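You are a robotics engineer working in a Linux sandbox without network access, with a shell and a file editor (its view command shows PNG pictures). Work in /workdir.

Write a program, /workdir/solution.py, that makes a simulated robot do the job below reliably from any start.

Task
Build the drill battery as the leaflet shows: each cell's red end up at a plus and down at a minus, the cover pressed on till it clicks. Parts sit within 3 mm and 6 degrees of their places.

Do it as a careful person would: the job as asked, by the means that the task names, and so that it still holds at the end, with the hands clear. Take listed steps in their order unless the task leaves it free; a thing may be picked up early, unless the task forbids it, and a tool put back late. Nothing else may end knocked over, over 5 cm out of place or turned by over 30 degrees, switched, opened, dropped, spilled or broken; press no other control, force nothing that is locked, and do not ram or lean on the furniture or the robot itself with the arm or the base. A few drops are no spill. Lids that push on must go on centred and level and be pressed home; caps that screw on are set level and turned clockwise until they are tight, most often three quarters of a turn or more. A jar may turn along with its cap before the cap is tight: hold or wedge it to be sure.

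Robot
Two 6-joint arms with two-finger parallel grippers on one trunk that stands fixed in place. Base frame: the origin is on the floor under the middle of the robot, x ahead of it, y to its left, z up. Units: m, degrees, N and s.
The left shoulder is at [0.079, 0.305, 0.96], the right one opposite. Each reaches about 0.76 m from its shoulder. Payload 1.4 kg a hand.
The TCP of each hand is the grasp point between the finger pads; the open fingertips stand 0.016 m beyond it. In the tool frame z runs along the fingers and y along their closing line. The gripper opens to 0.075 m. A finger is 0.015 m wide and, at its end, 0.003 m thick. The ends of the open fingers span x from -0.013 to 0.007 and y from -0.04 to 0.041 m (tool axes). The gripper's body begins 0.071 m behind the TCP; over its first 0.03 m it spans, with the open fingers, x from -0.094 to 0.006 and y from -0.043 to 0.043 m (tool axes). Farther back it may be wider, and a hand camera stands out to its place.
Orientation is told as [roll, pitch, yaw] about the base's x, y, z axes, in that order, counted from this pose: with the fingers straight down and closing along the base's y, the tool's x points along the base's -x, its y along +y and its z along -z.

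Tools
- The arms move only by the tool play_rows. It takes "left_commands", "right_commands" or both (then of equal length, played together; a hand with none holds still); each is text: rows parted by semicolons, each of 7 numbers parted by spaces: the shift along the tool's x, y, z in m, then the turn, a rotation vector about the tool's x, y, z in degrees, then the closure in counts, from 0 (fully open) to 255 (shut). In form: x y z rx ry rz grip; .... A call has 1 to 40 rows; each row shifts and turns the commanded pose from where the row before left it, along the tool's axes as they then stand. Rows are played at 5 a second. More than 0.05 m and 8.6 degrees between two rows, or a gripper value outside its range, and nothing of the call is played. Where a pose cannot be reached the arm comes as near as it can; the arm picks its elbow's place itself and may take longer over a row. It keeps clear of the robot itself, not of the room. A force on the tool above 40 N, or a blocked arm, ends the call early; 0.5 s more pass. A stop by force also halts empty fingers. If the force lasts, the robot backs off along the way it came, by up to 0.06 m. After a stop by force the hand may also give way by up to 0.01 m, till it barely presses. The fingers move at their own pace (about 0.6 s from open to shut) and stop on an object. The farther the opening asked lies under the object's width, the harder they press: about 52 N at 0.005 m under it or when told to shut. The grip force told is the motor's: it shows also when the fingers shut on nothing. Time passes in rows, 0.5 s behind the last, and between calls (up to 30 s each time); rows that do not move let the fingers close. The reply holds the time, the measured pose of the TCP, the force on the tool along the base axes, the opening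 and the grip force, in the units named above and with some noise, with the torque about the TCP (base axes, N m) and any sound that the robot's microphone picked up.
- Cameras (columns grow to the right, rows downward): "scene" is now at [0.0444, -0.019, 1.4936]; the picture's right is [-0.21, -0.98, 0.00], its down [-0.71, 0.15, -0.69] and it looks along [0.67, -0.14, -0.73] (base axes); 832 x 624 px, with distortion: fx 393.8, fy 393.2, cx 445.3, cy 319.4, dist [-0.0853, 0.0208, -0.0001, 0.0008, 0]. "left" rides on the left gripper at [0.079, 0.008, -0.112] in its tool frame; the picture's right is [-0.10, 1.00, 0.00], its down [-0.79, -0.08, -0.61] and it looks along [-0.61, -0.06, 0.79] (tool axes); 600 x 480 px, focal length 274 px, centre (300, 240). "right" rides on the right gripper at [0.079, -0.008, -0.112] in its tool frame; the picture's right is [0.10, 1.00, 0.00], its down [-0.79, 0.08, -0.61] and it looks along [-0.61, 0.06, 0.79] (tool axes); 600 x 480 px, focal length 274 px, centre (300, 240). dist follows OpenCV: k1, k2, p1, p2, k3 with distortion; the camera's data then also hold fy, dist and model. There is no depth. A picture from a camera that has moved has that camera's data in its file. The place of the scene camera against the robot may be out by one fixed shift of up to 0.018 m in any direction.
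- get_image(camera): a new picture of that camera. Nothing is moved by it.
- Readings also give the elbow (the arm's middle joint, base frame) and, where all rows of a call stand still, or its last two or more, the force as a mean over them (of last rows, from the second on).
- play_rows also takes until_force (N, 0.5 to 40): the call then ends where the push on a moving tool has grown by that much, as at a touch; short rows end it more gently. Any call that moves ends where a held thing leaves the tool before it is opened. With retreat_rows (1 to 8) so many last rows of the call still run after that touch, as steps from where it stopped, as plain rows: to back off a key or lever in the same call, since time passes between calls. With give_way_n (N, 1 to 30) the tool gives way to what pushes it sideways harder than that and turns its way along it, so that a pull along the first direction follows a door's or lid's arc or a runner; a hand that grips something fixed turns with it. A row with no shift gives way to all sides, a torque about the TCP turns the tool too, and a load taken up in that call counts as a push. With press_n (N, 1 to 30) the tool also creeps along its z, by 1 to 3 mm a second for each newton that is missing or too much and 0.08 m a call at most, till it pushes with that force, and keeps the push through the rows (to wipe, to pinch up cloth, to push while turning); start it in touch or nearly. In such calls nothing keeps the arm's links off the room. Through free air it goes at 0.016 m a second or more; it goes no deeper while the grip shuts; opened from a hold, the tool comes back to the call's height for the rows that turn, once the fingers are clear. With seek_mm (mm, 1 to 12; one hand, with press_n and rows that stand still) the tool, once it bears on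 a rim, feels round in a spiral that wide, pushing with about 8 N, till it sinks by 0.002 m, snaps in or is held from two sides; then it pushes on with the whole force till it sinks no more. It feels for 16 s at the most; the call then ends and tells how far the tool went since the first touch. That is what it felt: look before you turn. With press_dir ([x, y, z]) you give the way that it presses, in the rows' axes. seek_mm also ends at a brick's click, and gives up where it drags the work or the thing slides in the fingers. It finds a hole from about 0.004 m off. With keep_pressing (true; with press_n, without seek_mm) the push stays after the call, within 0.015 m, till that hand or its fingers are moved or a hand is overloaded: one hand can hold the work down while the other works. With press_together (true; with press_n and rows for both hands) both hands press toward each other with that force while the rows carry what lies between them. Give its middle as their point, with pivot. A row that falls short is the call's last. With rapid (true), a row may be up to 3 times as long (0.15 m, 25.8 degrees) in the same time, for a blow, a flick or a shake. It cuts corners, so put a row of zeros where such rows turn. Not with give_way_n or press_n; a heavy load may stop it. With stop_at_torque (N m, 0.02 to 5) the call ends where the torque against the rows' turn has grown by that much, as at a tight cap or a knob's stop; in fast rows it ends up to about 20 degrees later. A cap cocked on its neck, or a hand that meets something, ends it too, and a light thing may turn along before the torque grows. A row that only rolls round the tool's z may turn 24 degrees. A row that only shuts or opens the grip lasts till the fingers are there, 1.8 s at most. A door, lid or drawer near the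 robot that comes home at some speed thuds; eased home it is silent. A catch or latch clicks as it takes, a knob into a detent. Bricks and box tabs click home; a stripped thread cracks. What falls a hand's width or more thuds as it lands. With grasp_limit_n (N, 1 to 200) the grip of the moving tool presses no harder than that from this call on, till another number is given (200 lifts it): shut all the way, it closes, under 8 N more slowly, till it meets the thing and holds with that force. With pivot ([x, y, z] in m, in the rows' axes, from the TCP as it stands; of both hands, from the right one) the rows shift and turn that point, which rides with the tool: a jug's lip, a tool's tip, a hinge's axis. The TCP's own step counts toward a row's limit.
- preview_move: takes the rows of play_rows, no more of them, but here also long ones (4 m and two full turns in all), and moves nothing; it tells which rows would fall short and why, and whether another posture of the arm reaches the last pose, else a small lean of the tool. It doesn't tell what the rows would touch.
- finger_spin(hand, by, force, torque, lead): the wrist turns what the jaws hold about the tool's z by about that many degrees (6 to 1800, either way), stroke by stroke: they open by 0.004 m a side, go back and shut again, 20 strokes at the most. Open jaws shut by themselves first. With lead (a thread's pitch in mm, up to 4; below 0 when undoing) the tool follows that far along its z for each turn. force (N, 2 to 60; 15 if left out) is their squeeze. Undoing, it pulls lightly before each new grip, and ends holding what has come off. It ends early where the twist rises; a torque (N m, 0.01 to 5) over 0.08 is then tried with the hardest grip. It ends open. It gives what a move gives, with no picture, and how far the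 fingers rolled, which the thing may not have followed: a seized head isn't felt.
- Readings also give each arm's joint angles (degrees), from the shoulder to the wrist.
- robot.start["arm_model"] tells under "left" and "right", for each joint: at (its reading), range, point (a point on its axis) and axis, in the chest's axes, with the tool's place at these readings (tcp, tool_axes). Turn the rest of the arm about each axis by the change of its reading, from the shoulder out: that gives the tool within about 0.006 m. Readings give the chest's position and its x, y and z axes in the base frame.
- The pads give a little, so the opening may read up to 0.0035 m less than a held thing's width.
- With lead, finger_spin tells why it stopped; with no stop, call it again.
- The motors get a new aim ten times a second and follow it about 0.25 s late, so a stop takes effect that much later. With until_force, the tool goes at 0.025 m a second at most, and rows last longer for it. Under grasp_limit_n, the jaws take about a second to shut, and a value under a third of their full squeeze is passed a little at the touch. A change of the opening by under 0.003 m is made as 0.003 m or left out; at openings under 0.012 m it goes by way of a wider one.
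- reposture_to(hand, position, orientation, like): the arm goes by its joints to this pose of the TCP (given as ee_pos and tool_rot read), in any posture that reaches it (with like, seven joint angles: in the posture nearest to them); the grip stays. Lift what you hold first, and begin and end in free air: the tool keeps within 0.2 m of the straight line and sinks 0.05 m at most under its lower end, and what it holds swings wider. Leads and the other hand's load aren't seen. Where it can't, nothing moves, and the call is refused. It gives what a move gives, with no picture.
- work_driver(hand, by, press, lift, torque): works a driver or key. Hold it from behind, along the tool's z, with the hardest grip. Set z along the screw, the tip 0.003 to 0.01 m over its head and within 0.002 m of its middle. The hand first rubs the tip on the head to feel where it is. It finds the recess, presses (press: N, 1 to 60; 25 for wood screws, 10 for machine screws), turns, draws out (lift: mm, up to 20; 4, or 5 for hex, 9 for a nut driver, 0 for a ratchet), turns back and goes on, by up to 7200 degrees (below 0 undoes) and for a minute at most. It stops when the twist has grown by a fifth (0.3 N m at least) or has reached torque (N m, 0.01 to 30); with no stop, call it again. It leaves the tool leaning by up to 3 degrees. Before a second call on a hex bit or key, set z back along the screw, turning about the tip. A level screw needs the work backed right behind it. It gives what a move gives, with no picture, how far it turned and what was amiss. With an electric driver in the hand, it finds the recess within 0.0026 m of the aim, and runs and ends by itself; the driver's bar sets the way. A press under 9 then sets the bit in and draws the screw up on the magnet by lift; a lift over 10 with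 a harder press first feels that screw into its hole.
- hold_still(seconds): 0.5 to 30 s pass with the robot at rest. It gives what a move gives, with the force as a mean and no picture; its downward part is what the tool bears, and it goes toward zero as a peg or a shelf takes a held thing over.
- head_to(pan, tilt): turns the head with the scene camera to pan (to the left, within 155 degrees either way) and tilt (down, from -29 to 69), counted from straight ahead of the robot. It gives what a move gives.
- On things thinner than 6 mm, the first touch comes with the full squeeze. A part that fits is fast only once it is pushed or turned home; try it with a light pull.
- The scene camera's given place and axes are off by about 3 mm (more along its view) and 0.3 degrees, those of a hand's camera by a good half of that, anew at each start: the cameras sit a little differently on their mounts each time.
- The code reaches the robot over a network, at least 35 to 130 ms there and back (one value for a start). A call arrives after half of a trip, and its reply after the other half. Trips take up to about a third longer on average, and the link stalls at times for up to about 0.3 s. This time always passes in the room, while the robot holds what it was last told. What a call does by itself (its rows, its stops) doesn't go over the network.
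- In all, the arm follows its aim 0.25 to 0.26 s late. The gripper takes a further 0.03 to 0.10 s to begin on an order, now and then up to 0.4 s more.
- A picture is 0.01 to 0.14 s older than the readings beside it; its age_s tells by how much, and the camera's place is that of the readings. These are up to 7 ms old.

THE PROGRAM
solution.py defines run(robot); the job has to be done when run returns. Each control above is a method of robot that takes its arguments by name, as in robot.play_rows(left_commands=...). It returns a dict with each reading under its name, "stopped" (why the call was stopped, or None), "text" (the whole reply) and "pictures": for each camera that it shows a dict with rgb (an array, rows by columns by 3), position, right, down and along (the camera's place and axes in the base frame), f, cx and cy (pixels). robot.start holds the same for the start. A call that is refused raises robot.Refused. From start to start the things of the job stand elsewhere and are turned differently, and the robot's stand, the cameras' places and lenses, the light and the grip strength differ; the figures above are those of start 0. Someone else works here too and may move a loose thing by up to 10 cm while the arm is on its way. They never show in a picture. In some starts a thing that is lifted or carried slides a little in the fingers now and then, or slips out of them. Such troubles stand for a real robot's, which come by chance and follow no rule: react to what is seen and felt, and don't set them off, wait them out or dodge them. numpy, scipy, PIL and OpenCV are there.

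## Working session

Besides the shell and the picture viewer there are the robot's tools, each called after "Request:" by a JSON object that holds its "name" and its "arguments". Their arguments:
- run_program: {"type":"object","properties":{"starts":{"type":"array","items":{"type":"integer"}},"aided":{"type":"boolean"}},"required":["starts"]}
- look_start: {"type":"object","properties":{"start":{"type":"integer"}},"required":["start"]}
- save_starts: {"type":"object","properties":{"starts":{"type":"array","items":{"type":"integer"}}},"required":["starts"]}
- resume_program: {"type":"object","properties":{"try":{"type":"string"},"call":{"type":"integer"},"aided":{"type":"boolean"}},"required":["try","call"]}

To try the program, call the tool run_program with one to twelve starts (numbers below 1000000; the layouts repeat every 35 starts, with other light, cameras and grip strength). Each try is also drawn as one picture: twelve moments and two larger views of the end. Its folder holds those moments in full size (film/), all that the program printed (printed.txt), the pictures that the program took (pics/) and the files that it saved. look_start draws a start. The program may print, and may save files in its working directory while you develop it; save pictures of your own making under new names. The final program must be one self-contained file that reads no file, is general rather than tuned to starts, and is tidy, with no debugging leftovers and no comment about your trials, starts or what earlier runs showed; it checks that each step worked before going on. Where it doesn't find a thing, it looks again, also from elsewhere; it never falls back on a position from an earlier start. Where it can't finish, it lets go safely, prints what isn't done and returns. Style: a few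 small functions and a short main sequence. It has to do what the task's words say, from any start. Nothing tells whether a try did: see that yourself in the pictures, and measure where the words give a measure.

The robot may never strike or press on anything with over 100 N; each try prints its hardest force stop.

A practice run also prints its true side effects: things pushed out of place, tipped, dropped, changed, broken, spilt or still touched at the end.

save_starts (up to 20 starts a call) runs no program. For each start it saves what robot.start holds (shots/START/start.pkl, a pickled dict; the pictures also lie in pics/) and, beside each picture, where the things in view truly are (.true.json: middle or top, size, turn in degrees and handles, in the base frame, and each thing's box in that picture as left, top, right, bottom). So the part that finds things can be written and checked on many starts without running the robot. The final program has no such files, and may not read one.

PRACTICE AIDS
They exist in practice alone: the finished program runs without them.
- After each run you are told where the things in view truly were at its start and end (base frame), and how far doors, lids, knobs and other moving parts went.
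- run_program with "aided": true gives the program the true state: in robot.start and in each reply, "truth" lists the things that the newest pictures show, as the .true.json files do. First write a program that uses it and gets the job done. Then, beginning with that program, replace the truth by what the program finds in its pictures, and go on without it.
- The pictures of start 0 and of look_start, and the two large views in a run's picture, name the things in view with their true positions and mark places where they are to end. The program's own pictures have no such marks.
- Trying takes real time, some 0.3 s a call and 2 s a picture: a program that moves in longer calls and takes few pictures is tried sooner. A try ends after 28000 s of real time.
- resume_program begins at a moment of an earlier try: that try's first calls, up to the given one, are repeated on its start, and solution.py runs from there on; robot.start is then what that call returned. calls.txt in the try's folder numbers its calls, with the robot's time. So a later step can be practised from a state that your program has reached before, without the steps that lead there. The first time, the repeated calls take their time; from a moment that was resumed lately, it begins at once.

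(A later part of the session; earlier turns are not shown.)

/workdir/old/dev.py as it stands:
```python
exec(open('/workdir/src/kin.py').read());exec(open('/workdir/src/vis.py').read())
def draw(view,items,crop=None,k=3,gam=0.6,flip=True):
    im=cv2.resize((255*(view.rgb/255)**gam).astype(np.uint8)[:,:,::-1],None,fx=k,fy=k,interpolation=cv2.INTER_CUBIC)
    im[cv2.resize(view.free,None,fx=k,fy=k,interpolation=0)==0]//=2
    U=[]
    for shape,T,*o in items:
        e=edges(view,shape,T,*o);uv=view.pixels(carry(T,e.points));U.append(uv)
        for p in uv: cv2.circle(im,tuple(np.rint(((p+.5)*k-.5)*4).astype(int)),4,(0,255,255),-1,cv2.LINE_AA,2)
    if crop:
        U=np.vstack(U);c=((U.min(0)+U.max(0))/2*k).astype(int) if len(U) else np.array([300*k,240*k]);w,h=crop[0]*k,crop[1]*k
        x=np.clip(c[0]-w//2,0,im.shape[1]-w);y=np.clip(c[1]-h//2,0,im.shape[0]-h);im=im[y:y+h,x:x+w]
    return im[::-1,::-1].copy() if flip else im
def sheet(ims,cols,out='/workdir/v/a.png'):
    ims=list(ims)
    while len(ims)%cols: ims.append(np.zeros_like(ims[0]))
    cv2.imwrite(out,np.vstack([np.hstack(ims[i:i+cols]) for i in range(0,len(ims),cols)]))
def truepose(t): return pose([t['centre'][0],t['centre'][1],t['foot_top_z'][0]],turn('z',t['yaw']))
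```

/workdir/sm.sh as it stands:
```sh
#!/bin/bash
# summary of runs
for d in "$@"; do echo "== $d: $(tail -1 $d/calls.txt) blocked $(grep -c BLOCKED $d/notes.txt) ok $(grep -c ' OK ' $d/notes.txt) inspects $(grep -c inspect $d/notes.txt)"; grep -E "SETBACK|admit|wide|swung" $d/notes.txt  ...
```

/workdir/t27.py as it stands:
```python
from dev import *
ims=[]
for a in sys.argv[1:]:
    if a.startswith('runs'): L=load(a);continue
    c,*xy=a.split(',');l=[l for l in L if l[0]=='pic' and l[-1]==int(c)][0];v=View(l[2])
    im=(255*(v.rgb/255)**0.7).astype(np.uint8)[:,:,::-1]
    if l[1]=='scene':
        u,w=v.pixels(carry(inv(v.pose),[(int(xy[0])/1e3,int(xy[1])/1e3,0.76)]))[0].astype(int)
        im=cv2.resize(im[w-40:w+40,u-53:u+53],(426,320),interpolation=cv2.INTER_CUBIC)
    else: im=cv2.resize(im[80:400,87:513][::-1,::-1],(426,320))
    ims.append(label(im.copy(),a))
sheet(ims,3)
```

```bash
cd /workdir; N=40 ./sm.sh runs/018_*; grep -E "== take|edge|SETBACK|inspect|push" runs/018_start3/notes.txt | cut -c1-150 | head -130
```

```text
== runs/018_start17: 443 707.8 s play_rows blocked 5 ok 24 inspects 12
[382 608] wide 0.5031947493553162 0.5926746129989624 [ 0.2 -2.5 -0.   0.2 -0.4  0.4]
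== runs/018_start3: 864 1755.8 s play_rows blocked 12 ok 28 inspects 12
[6 22] wide 0.2512776553630829 0.5641395449638367 [ 73.9  31.6   0.    0.    0.  -10.1]
[15 46] SETBACK the case is not where it was
[169 290] SETBACK the left arm stopped in row 10 (left hand): the held thing left the tool; the commanded pose is now the measured one
[214 378] swung 0.50 against 0.44
[217 381] swung 0.61 against 0.50
[259 427] swung 0.50 against 0.43
[267 436] swung 0.56 against 0.47
[287 460] SETBACK the cell with its red end up does not go in
[359 580] wide 0.5923967957496643 0.5987392663955688 [-1.3  1.6  0.   0.3  0.3  1. ]
[364 587] wide 0.5360023379325867 0.48425793647766113 [ 4.  -0.  -0.   0.1  0.1  3.5]
[364 587] SETBACK the case is not where it was
[375 620] swung 0.54 against 0.47
[473 784] swung 0.35 against 0.25
[474 784] SETBACK row 6 steps farther than a row can; nothing moved
[480 815] swung 0.47 against 0.24
[515 880] SETBACK the cell with its red end up is not where it was
[527 928] SETBACK the cell with its red end up is not where it was
[559 1016] SETBACK the fingers missed the cell with its red end up
[572 1066] SETBACK the fingers missed the cell with its red end up
[585 1118] SETBACK the fingers missed the cell with its red end up
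[613 1222] SETBACK the cell with its red end up cannot be fetched
[630 1282] SETBACK the left arm stopped in row 3 (left hand): the held thing left the tool; the commanded pose is now the measured one
[660 1363] SETBACK the fingers missed the cell with its red end up
[749 1544] wide 0.6017377972602844 0.6033617258071899 [ 1.7  0.3  0.  -0.1 -0.8  0.4]
[757 1555] wide 0.5685795545578003 0.592801034450531 [ 0.7 -2.5 -0.   0.1 -0.1  3. ]
[761 1561] wide 0.6102758646011353 0.6239825487136841 [ 1.8  2.3  0.   0.  -0.1  2.8]
[764 1568] wide 0.591972827911377 0.5917970538139343 [-0.   0.   0.   0.1 -0.1 -0. ]
[772 1579] wide 0.5829147100448608 0.6167418956756592 [ 0.8 -0.5  0.   0.1 -0.1  1.5]
[774 1584] wide 0.5879380702972412 0.6120985150337219 [ 0.6 -0.4  0.   0.1 -0.1  1.4]
[793 1618] wide 0.5402398109436035 0.5582490563392639 [-8.7 -1.5  0.  -0.5  0.1 -1.5]
[793 1618] SETBACK the case is not where it was
[805 1653] wide 0.6165410280227661 0.6016268134117126 [-0.3 -0.5  0.  -0.6 -0.1 -0.9]
[810 1659] wide 0.6115898489952087 0.6978880167007446 [ 1.9 -0.9  0.  -0.   0.   0.6]
[813 1664] wide 0.5649808645248413 0.6270636320114136 [-1.5 -0.2  0.  -0.   0.   1.2]
[813 1664] SETBACK the case is not where it was
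[13 41] == take case right cost 1.3 0.008 tilt 25 [595.5  -6.2 745.6  -9.  -14.3 109.2] [547.5 -31.8 743.    0.    0.   -0.2]
[15 46] SETBACK the case is not where it was
[19 57] == take case right cost 1.5 0.008 tilt 35 [592.6 -10.2 743.    0.    0.  112.8] [547.9 -97.6 743.    0.    0.   45.7]
[38 98] == take cell with its red end down right cost 0.6 0.022 tilt 10 [ 487.5 -388.3  742.     0.     0.   -15. ] [ 503.2 -126.7  762.8    0.     0.
[53 130] edge 0.043 OK [ 0.4 -1.8 32.9 -0.2 -0.3  0.2] [1.3, 0.5, 2.9]
[58 135] edge 0.0258 OK [-1.9 -0.3 14.8  0.8  0.7  1.7] [0.6, 0.4, 3.2]
[61 138] inspect d down [0.87 0.11 0.48]
[61 138] == take cell with its red end up right cost 0.4 0.022 tilt 15 [ 396.1 -297.1  742.    -0.     0.     0. ] [ 518.4 -108.   762.6    0.3    0.4
[77 163] edge 0.043 OK [-0.3 -0.6 33.7  0.4 -0.  -5.8] [0.2, 0.4, 3.5]
[83 169] edge 0.0258 OK [-0.7  1.2 13.8  0.6  0.5  2.3] [2.2, 0.6, 2.3]
[86 172] inspect end up [0.81 0.29 0.37]
[86 172] == take cell with its red end down right cost 0.5 0.022 tilt 20 [ 504.4 -279.9  742.    -0.     0.     0. ] [536.  -89.  763.4  -0.1   0.1  4
[100 192] edge 0.043 OK [-1.1 -0.6 33.1 -0.1  0.5  0. ] [1.3, 1.1, 2.4]
[107 200] edge 0.0258 OK [-1.7 -0.6 15.9 -0.8  0.4  6.3] [0.9, 0.4, 2.9]
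[110 202] inspect d down [0.91 0.35 0.48]
[110 202] == take cell with its red end up right cost 0.6 0.022 tilt 25 [ 555.4 -343.8  742.    -0.     0.     0. ] [553.9 -72.2 763.3   0.1  -0.   45
[125 223] edge 0.043 OK [-4.2 -2.7 32.8 -0.1  0.6  0.1] [1.7, 0.8, 3.6]
[130 229] edge 0.0258 OK [-2.4  0.9 15.9  0.5  0.8 -1.4] [1.9, 0.3, 3.2]
[133 231] inspect end up [0.79 0.33 0.27]
[133 231] == take cell with its red end down right cost 0.9 0.022 tilt 30 [ 564.1 -288.1  742.    -0.     0.     0. ] [571.8 -53.8 763.3  -0.1   0.   
[149 254] edge 0.043 OK [-2.2  0.8 32.3 -0.3 -0.6  0. ] [0.6, -0.5, 2.8]
[155 262] edge 0.0258 OK [-1.5  0.3 16.3 -0.3 -0.5 -0.2] [1.3, 0.9, 2.9]
[158 264] inspect d down [0.85 0.64 0.57]
[158 264] == take cell with its red end up left cost 1.8 0.022 tilt 40 [646.3 129.2 742.   -0.   -0.  -15. ] [ 517.9 -142.3  763.3    0.1   -0.4  -30.
[169 290] SETBACK the left arm stopped in row 10 (left hand): the held thing left the tool; the commanded pose is now the measured one
[173 300] == take cell with its red end up right cost 2.0 0.022 tilt 40 [635.8 -25.  742.    0.    0.   30. ] [ 521.6 -143.5  762.8    0.     0.   -13
[175 316] == take cell with its red end up left cost 2.5 0.022 tilt 45 [490.1 322.7 742.    0.    0.    0. ] [ 521.6 -143.5  762.8    0.     0.   -28.
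[193 354] edge 0.043 OK [-3.1 -2.2 34.  -0.9  0.1  0.6] [2.0, -1.0, 3.2]
[202 365] edge 0.0258 BLOCKED [-2.2 -0.5 23.8 -0.1  0.  -0.7] [-2.9, 2.4, 5.5]
[208 372] edge 0.0258 BLOCKED [-1.8  0.4 24.6 -1.   0.4  1.3] [-7.7, 7.3, 6.1]
[221 386] edge 0.0258 BLOCKED [ 1.1 -1.5 24.1 -0.2 -0.7 -0.1] [-5.2, 5.0, 4.6]
[232 398] edge 0.0258 BLOCKED [ 1.3  0.9 23.3  0.1 -0.2 -2.5] [-1.5, 0.6, 4.9]
[246 414] edge 0.0258 BLOCKED [ 0.9 -0.8 24.   0.1 -0.4 -1.2] [-5.6, 5.3, 5.2]
[257 426] edge 0.0258 BLOCKED [-0.5 -1.7 24.2 -0.9 -0.3  0.4] [-3.5, 3.0, 4.5]
[265 435] edge 0.0258 BLOCKED [ 4.7 -0.8 25.1 -0.2 -0.9 -0.4] [1.0, -0.3, 4.3]
[275 447] edge 0.0258 BLOCKED [ 3.2  0.8 24.  -0.2 -0.2  0.7] [-0.6, 0.4, 4.4]
[287 460] edge 0.0258 BLOCKED [ 2.6 -2.2 25.1 -0.3 -0.5  0.3] [-1.5, 1.9, 4.7]
[287 460] SETBACK the cell with its red end up does not go in
[298 492] == take cell with its red end up right cost 1.4 0.022 tilt 25 [508.   21.8 741.5   0.3   0.6  29.9] [ 520.6 -144.   762.8    0.     0.   -28
[322 534] edge 0.043 OK [ 1.   0.4 34.4 -1.6  0.9 11.2] [-1.8, 0.8, 2.3]
[336 549] edge 0.0258 OK [-1.8 -1.2 13.6 -1.9  2.3  8.9] [-3.2, 0.4, 2.2]
[339 552] inspect end up [0.75 0.45 0.44]
[339 552] == take cell with its red end down right cost 2.3 0.022 tilt 45 [523.2 147.  742.   -0.    0.   45. ] [ 539.3 -128.6  762.3   -0.5   -0.4   
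[358 580] edge 0.043 OK [-3.4  0.7 33.1 -0.5  1.   3.8] [0.3, 0.8, 3.3]
[364 587] SETBACK the case is not where it was
[377 624] edge 0.043 OK [-1.2  1.3 32.   1.4 -2.5  2.5] [-5.4, 0.1, 2.4]
[394 642] edge 0.0258 OK [-0.8 -0.  16.6  1.  -0.7  4.5] [-4.2, -0.4, 1.9]
[397 645] inspect d down [0.84 0.42 0.59]
[397 645] == take cell with its red end up right cost 2.6 0.022 tilt 40 [635.5 -24.1 742.    0.    0.   30. ] [ 556.1 -108.1  762.2    0.5   -0.     0
[399 649] == take cell with its red end up left cost 2.5 0.022 tilt 55 [749.2 239.4 742.    0.    0.  -15. ] [511.6  21.4 743.    0.    0.  -30.1]
[416 692] == take cell with its red end up right cost 1.8 0.022 tilt 30 [513.   22.5 741.1  -0.    0.   45.1] [ 556.1 -108.1  762.2    0.5   -0.     0
[436 728] edge 0.043 OK [-1.2  0.9 33.7  0.8  0.4  2.2] [1.1, 1.1, 3.0]
[446 740] edge 0.0258 OK [-2.  -0.7 16.4  1.1  0.4 -0.4] [-0.1, 1.1, 1.8]
[449 743] inspect end up [0.69 0.48 0.39]
[449 743] == take cell with its red end down left cost 3.1 0.022 tilt 50 [522.5 201.8 742.   -0.   -0.  -15. ] [574.2 -91.4 762.9  -0.3  -0.3   0.5]
[464 774] edge 0.043 OK [-2.4  3.8 31.7  0.6  0.8  0.1] [-2.6, 2.8, 2.5]
[471 782] edge 0.0258 BLOCKED [ 0.8 -0.8 24.4 -0.5  0.3  0.6] [1.1, -1.8, 5.2]
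[474 784] SETBACK row 6 steps farther than a row can; nothing moved
[486 825] edge 0.043 OK [-2.6 -2.5 35.1 -0.3 -0.1 -0.2] [2.0, -0.7, 3.5]
[493 834] edge 0.0258 BLOCKED [-0.5 -0.5 23.1 -0.1 -0.6 -0.5] [-2.9, 1.0, 6.6]
[503 845] edge 0.0258 OK [-2.1 -0.7 17.8 -0.2 -0.1 -0.8] [-0.4, 0.3, 3.7]
[506 848] inspect d down [0.72 0.53 0.48]
[506 848] == take cell with its red end up right cost 3.0 0.022 tilt 40 [634.5 -23.5 742.    0.    0.   30. ] [590.8 -75.4 761.9  -0.2   0.1   1.2]
[511 872] == take cell with its red end up right cost 5.7 0.022 tilt 130 [611.6 -36.9 752.4 -16.4  87.1  16.9] [521.3 -52.7 754.2 -93.3  38.7  80.1]
[515 880] SETBACK the cell with its red end up is not where it was
[519 892] == take cell with its red end up right cost 1.7 0.022 tilt 40 [635.8 -25.2 742.    0.    0.   45. ] [ 594.2 -168.2  743.     0.     0.    44
[523 919] == take cell with its red end up right cost 6.7 0.022 tilt 130 [610.8 -34.2 751.6 -20.   85.5  11.1] [521.2 -51.7 754.2 -93.3  38.8  80.1]
[527 928] SETBACK the cell with its red end up is not where it was
[531 941] == take cell with its red end up right cost 1.8 0.022 tilt 40 [636.2 -25.2 742.    0.    0.   45. ] [ 593.3 -169.7  743.     0.     0.    44
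[533 958] == take cell with its red end up right cost 8.0 0.022 tilt 120 [609.9 -33.5 749.9 -15.6  85.5  15.1] [565.9  24.9 754.2 -75.6  58.2  58. ]
[551 991] == take cell with its red end up left cost 3.8 0.022 tilt 50 [565.4  22.4 756.1 -69.2  69.3  69. ] [509.7 -34.4 743.    0.    0.  -45.2]
[559 1016] SETBACK the fingers missed the cell with its red end up
[563 1026] == take cell with its red end up left cost 4.9 0.022 tilt 130 [566.4  30.7 785.   46.6 173.9  -0. ] [522.3  67.  754.2  36.5 -88.2  58.1]
[565 1045] == take cell with its red end up left cost 5.0 0.022 tilt 50 [571.8  13.5 751.1 -67.9  69.6  70.1] [511.5 -32.6 743.    0.    0.  -45.1]
[572 1066] SETBACK the fingers missed the cell with its red end up
[576 1076] == take cell with its red end up left cost 4.9 0.022 tilt 130 [565.   26.3 785.   68.9 166.3  -0. ] [ 499.8   28.5  754.2  -86.6  -66.4 -10
[578 1097] == take cell with its red end up left cost 5.5 0.022 tilt 50 [570.   13.2 752.7 -67.9  70.4  69. ] [510.5 -33.9 743.    0.    0.  -45. ]
[585 1118] SETBACK the fingers missed the cell with its red end up
[589 1129] == take cell with its red end up left cost 4.9 0.022 tilt 130 [566.5  26.3 785.   68.9 166.3  -0. ] [ 499.9   29.3  754.2  -86.7  -66.4 -10
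[591 1147] == take cell with its red end up left cost 5.4 0.022 tilt 40 [569.6  13.3 752.6 -70.9 -67.6 -69.3] [ 510.7   47.9  743.    -0.    -0.  -135
[595 1161] == take cell with its red end up left cost 3.8 0.022 tilt 15 [560.6  -2.9 743.  -53.8 -57.3 -96. ] [510.6  20.9 743.    0.    0.   74.9]
[599 1173] == take cell with its red end up left cost 5.4 0.022 tilt 40 [566.4  10.6 751.  -70.1 -68.3 -69.4] [ 510.7   47.9  743.    -0.    -0.  -135
[603 1185] == take cell with its red end up left cost 3.7 0.022 tilt 20 [559.6  -4.2 743.7 -56.1 -58.7 -96.2] [ 510.7   47.9  743.    -0.    -0.  -135
[605 1193] == take cell with its red end up left cost 2.5 0.022 tilt 5 [554.8 -12.2 738.7 -44.1 -42.2 -84.8] [510.7  47.9 743.    0.    0.   74.9]
[607 1202] == take cell with its red end up left cost 5.4 0.022 tilt 40 [568.1  11.1 751.2 -70.6 -68.4 -69.2] [ 510.7   47.9  743.    -0.    -0.  -135
[611 1214] == take cell with its red end up left cost 4.4 0.022 tilt 25 [560.9  -5.3 745.4 -59.8 -62.  -92.9] [ 510.6   20.9  743.    -0.    -0.  -135
[613 1222] SETBACK the cell with its red end up cannot be fetched
[617 1235] == take cell with its red end up left cost 4.9 0.022 tilt 130 [566.4  34.5 785.   46.6 173.9  -0. ] [ 498.4   29.8  754.2  -86.7  -66.4 -10
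[619 1252] == take cell with its red end up left cost 6.3 0.022 tilt 40 [573.2  12.8 750.5 -65.7 -72.  -74. ] [509.1  21.4 743.    0.    0.   89.9]
[623 1266] == take cell with its red end up left cost 3.4 0.022 tilt 15 [570.1  -4.5 742.6 -48.  -56.  -78.5] [509.1  21.4 743.    0.    0.   74.9]
[630 1282] SETBACK the left arm stopped in row 3 (left hand): the held thing left the tool; the commanded pose is now the measured one
[634 1293] == take cell with its red end up left cost 4.9 0.022 tilt 130 [622.8  25.6 785.   90.  155.9  -0. ] [ 498.2   30.3  754.2  -86.6  -66.4 -10
[636 1312] == take cell with its red end up left cost 5.8 0.043 tilt 90 [626.2   5.9 751.1 -34.9 103.3  99.9] [508.9  27.4 754.2 -41.7 100.8 100.8]
[653 1347] == take cell with its red end up left cost 4.2 0.022 tilt 50 [507.7  28.8 753.2 -69.2  68.9  69.4] [508.9 -32.1 743.    0.    0.  -45. ]
[660 1363] SETBACK the fingers missed the cell with its red end up
[664 1372] == take cell with its red end up left cost 4.5 0.022 tilt 140 [528.1  40.2 785.  166.3  68.9  -0. ] [499.7 -15.4 754.2  46.8  80.9 -46.8]
[667 1395] == take cell with its red end up right cost 5.5 0.043 tilt 90 [529.4  27.7 752.4 -36.2 109.4 102. ] [ 529.   -44.8  754.2   66.4  -86.6 -10
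[684 1445] == take cell with its red end up right cost 3.9 0.022 tilt 50 [ 529.8  -44.4  754.7 -110.9   29.5  110. ] [ 594.3 -142.1  743.     0.     0
[699 1479] == take cell with its red end up right cost 2.3 0.022 tilt 25 [ 593.8 -139.8  741.4    0.4    0.8  -14.6] [579.8 -80.  762.8   0.    0.    
[718 1505] edge 0.043 OK [-1.3  1.1 34.3  0.9 -0.6 -6.2] [1.1, 0.1, 3.2]
[727 1517] edge 0.0258 OK [-1.6 -2.  17.4  0.3 -0.4 -2. ] [2.3, 1.7, 2.8]
[730 1519] inspect end up [0.68 0.56 0.43]
[730 1519] == take link board right cost 1.7 0.021 tilt 40 [421.8 160.7 740.    0.    0.   80. ] [ 536.8 -105.4  788.7   -0.3   -0.5   45.4]
[763 1568] edge 0.009 BLOCKED [ 0.9 -4.4 10.5 -1.3 -0.6  0.4] [2.1, 5.6, 11.6]
[776 1590] edge 0.009 OK [-0.7  0.5  2.9 -0.5 -1.1  0. ] [0.9, 3.6, 8.1]
[779 1592] inspect  board [0.74 0.3  0.38]
[779 1592] == take cover right cost 1.7 0.032 tilt 5 [ 429.6 -149.7  740.    -0.    -0.   -93.7] [ 538.  -111.2  765.    -0.9    0.1   45. ]
[793 1618] SETBACK the case is not where it was
[812 1664] edge 0.0394 OK [-0.5 -0.3 30.5  0.5 -1.2  0.1] [1.1, 1.6, 3.8]
[813 1664] SETBACK the case is not where it was
[824 1697] == take cover right cost 2.4 0.032 tilt 5 [ 429.3 -151.   740.1   -0.7   -0.2  -94.3] [ 536.3 -106.7  763.6    0.     0.    46.2]
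[848 1728] edge 0.0394 OK [-2.1 -1.7 28.7 -0.4  0.5  0. ] [0.2, 1.3, 1.9]
[853 1733] edge 0.0264 OK [-2.  -1.  16.9 -0.4  0.5  0. ] [0.2, 1.3, 3.5]
[859 1739] edge 0.008 OK [ 0.  -0.   1.4  0.   1.1  0.2] [-2.7, -1.4, 3.0]
[860 1742] push 16 [-1.1 -1.   0.4  0.2  1.1  0.1] [2.4, 1.3, -0.3] [0.27, -0.42, 0.01]
[863 1744] inspect cover [0.82 0.17 0.48]
```

```bash
cd /workdir && sed -n 1,50p runs/018_start3/notes.txt | cut -c1-200; python t27.py runs/018_start3 6 8 11 13 15 21
```

```text
[0 0] travel left arch 0 gap 0.108 [-50.  -5. 103.  72.  90.   0.]
[1 3] travel right arch 0 gap 0.110 [-50.  -5. 103.  72.  90.   0.]
[4 10] chart case 0.86 [591.9  -9.9 743.    0.    0.  110. ]
[4 10] chart link board 0.87 [436.4  70.1 740.    0.    0.   79.7]
[4 10] chart cover 0.76 [ 428.8 -149.1  740.    -0.    -0.   -93.7]
[4 10] survey 0 [('case', [592.0, -10.0]), (' board', [436.0, 70.0]), ('cover', [429.0, -149.0]), ('eaflet', [696.0, -58.0]), ('mat', [565.0, -62.0]), ('end up', [747.0, 238.0]), ('end up', [647.0, 13
[4 10] travel left arch 0 gap 0.059 [31. 42. 73. 55. 90.  1.]
[6 22] wide 0.2512776553630829 0.5641395449638367 [ 73.9  31.6   0.    0.    0.  -10.1]
[6 22] rough 0.70
[6 22] sight  board 0.53 [76.1 36.1  1.5  0.7  2.1 -1.8]
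[6 22] travel left arch 0 gap 0.046 [30. 55. 54. 37. 88. -0.]
[8 25] rough 0.70
[8 25] sight case 0.36 [-10.4 -16.9   9.1 -12.2   4.4  -0.3]
[8 25] errors left [  0.05   0.62   0.04   1.36   2.05   0.62  17.24 -16.54  -1.62   0.04  -0.06  -0.07]
[8 25] travel left arch 0 gap 0.062 [-50.  -5. 103.  72.  90.   0.]
[9 33] travel right arch 0 gap 0.049 [22. 37. 82. 57. 91.  7.]
[11 38] rough 0.73
[11 38] sight cover 0.89 [ 2.9 -6.8  0.   0.3 -0.1 -4.5]
[11 38] travel right arch 0 gap 0.044 [28. 53. 61. 26. 90.  1.]
[13 41] rough 0.76
[13 41] sight case 0.37 [ 1.9 -4.7  1.6 -4.1 -3.2 -0.4]
[13 41] errors right [ 0.12  0.08 -0.04  0.1  -0.42 -2.31  6.85  2.15  0.28 -0.13  0.    0.01]
[13 41] == take case right cost 1.3 0.008 tilt 25 [595.5  -6.2 745.6  -9.  -14.3 109.2] [547.5 -31.8 743.    0.    0.   -0.2]
[13 41] travel right arch 0 gap 0.043 [ 19.  56.  53.  43.  68. -55.]
[15 46] rough 0.72
[15 46] sight case 0.23 [ 1.4 -0.  -4.5  3.5 -1.8  3.6]
[15 46] SETBACK the case is not where it was
[16 48] travel right arch 0 gap 0.048 [-50.  -5. 103.  72.  90.   0.]
[19 57] chart case 0.87 [592.6 -10.2 743.    0.    0.  112.8]
[19 57] chart link board 0.88 [422.7 163.1 740.    0.    0.   80.2]
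[19 57] chart cover 0.72 [ 429.6 -147.6  740.    -0.    -0.   -96.3]
[19 57] survey 0 [('case', [593.0, -10.0]), (' board', [423.0, 163.0]), ('cover', [430.0, -148.0]), ('eaflet', [860.0, 66.0]), ('mat', [566.0, -67.0]), ('end up', [749.0, 239.0]), ('d down', [564.0, -
[19 57] == take case right cost 1.5 0.008 tilt 35 [592.6 -10.2 743.    0.    0.  112.8] [547.9 -97.6 743.    0.    0.   45.7]
[19 57] travel right arch 0 gap 0.040 [22. 56. 54. 34. 90.  2.]
[21 71] rough 0.86
[21 71] sight case 0.71 [ 1.4 -1.7  2.9 -0.6 -0.8 -2.6]
[23 73] rough 0.86
[23 73] sight case 0.69 [ 0.1  0.4  0.3 -0.7  0.3 -0.1]
[24 75] reach [-3.  -1.4 -0.5 -0.1 -0.1  0.1]
[25 76] grasp [ 0.5 -1.8 -1.4 -0.3  0.8  0.1]
[26 77] width 0.0069
[28 79] held case 0.73 [-1.8 -1.4  0.3  0.5 -0.2 -0.1]
[28 79] travel right arch 0 gap 0.028 [ 27.  36.  87.  43. 123.  72.]
[30 84] held case 0.72 [ 0.1 -0.  -0.1  0.  -0.1  0.1]
[33 88] set down [-4.3  0.  -0.9  0.3  0.6 -0.2]
[35 91] travel right arch 0 gap 0.020 [-50.  -5. 103.  72.  90.   0.]
[38 98] chart case 0.79 [546.5 -98.7 743.    0.    0.   46.8]
[38 98] chart link board 0.87 [421.8 160.7 740.    0.    0.   80. ]
[38 98] chart cover 0.76 [ 429.7 -149.8  740.    -0.    -0.   -93.6]
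[38 98] survey 0 [('case', [546.0, -99.0]), (' board', [422.0, 161.0]), ('cover', [430.0, -150.0]), ('eaflet', [692.0, -61.0]), ('mat', [566.0, -61.0]), ('end up', [748.0, 238.0]), ('end up', [646.0, 
```

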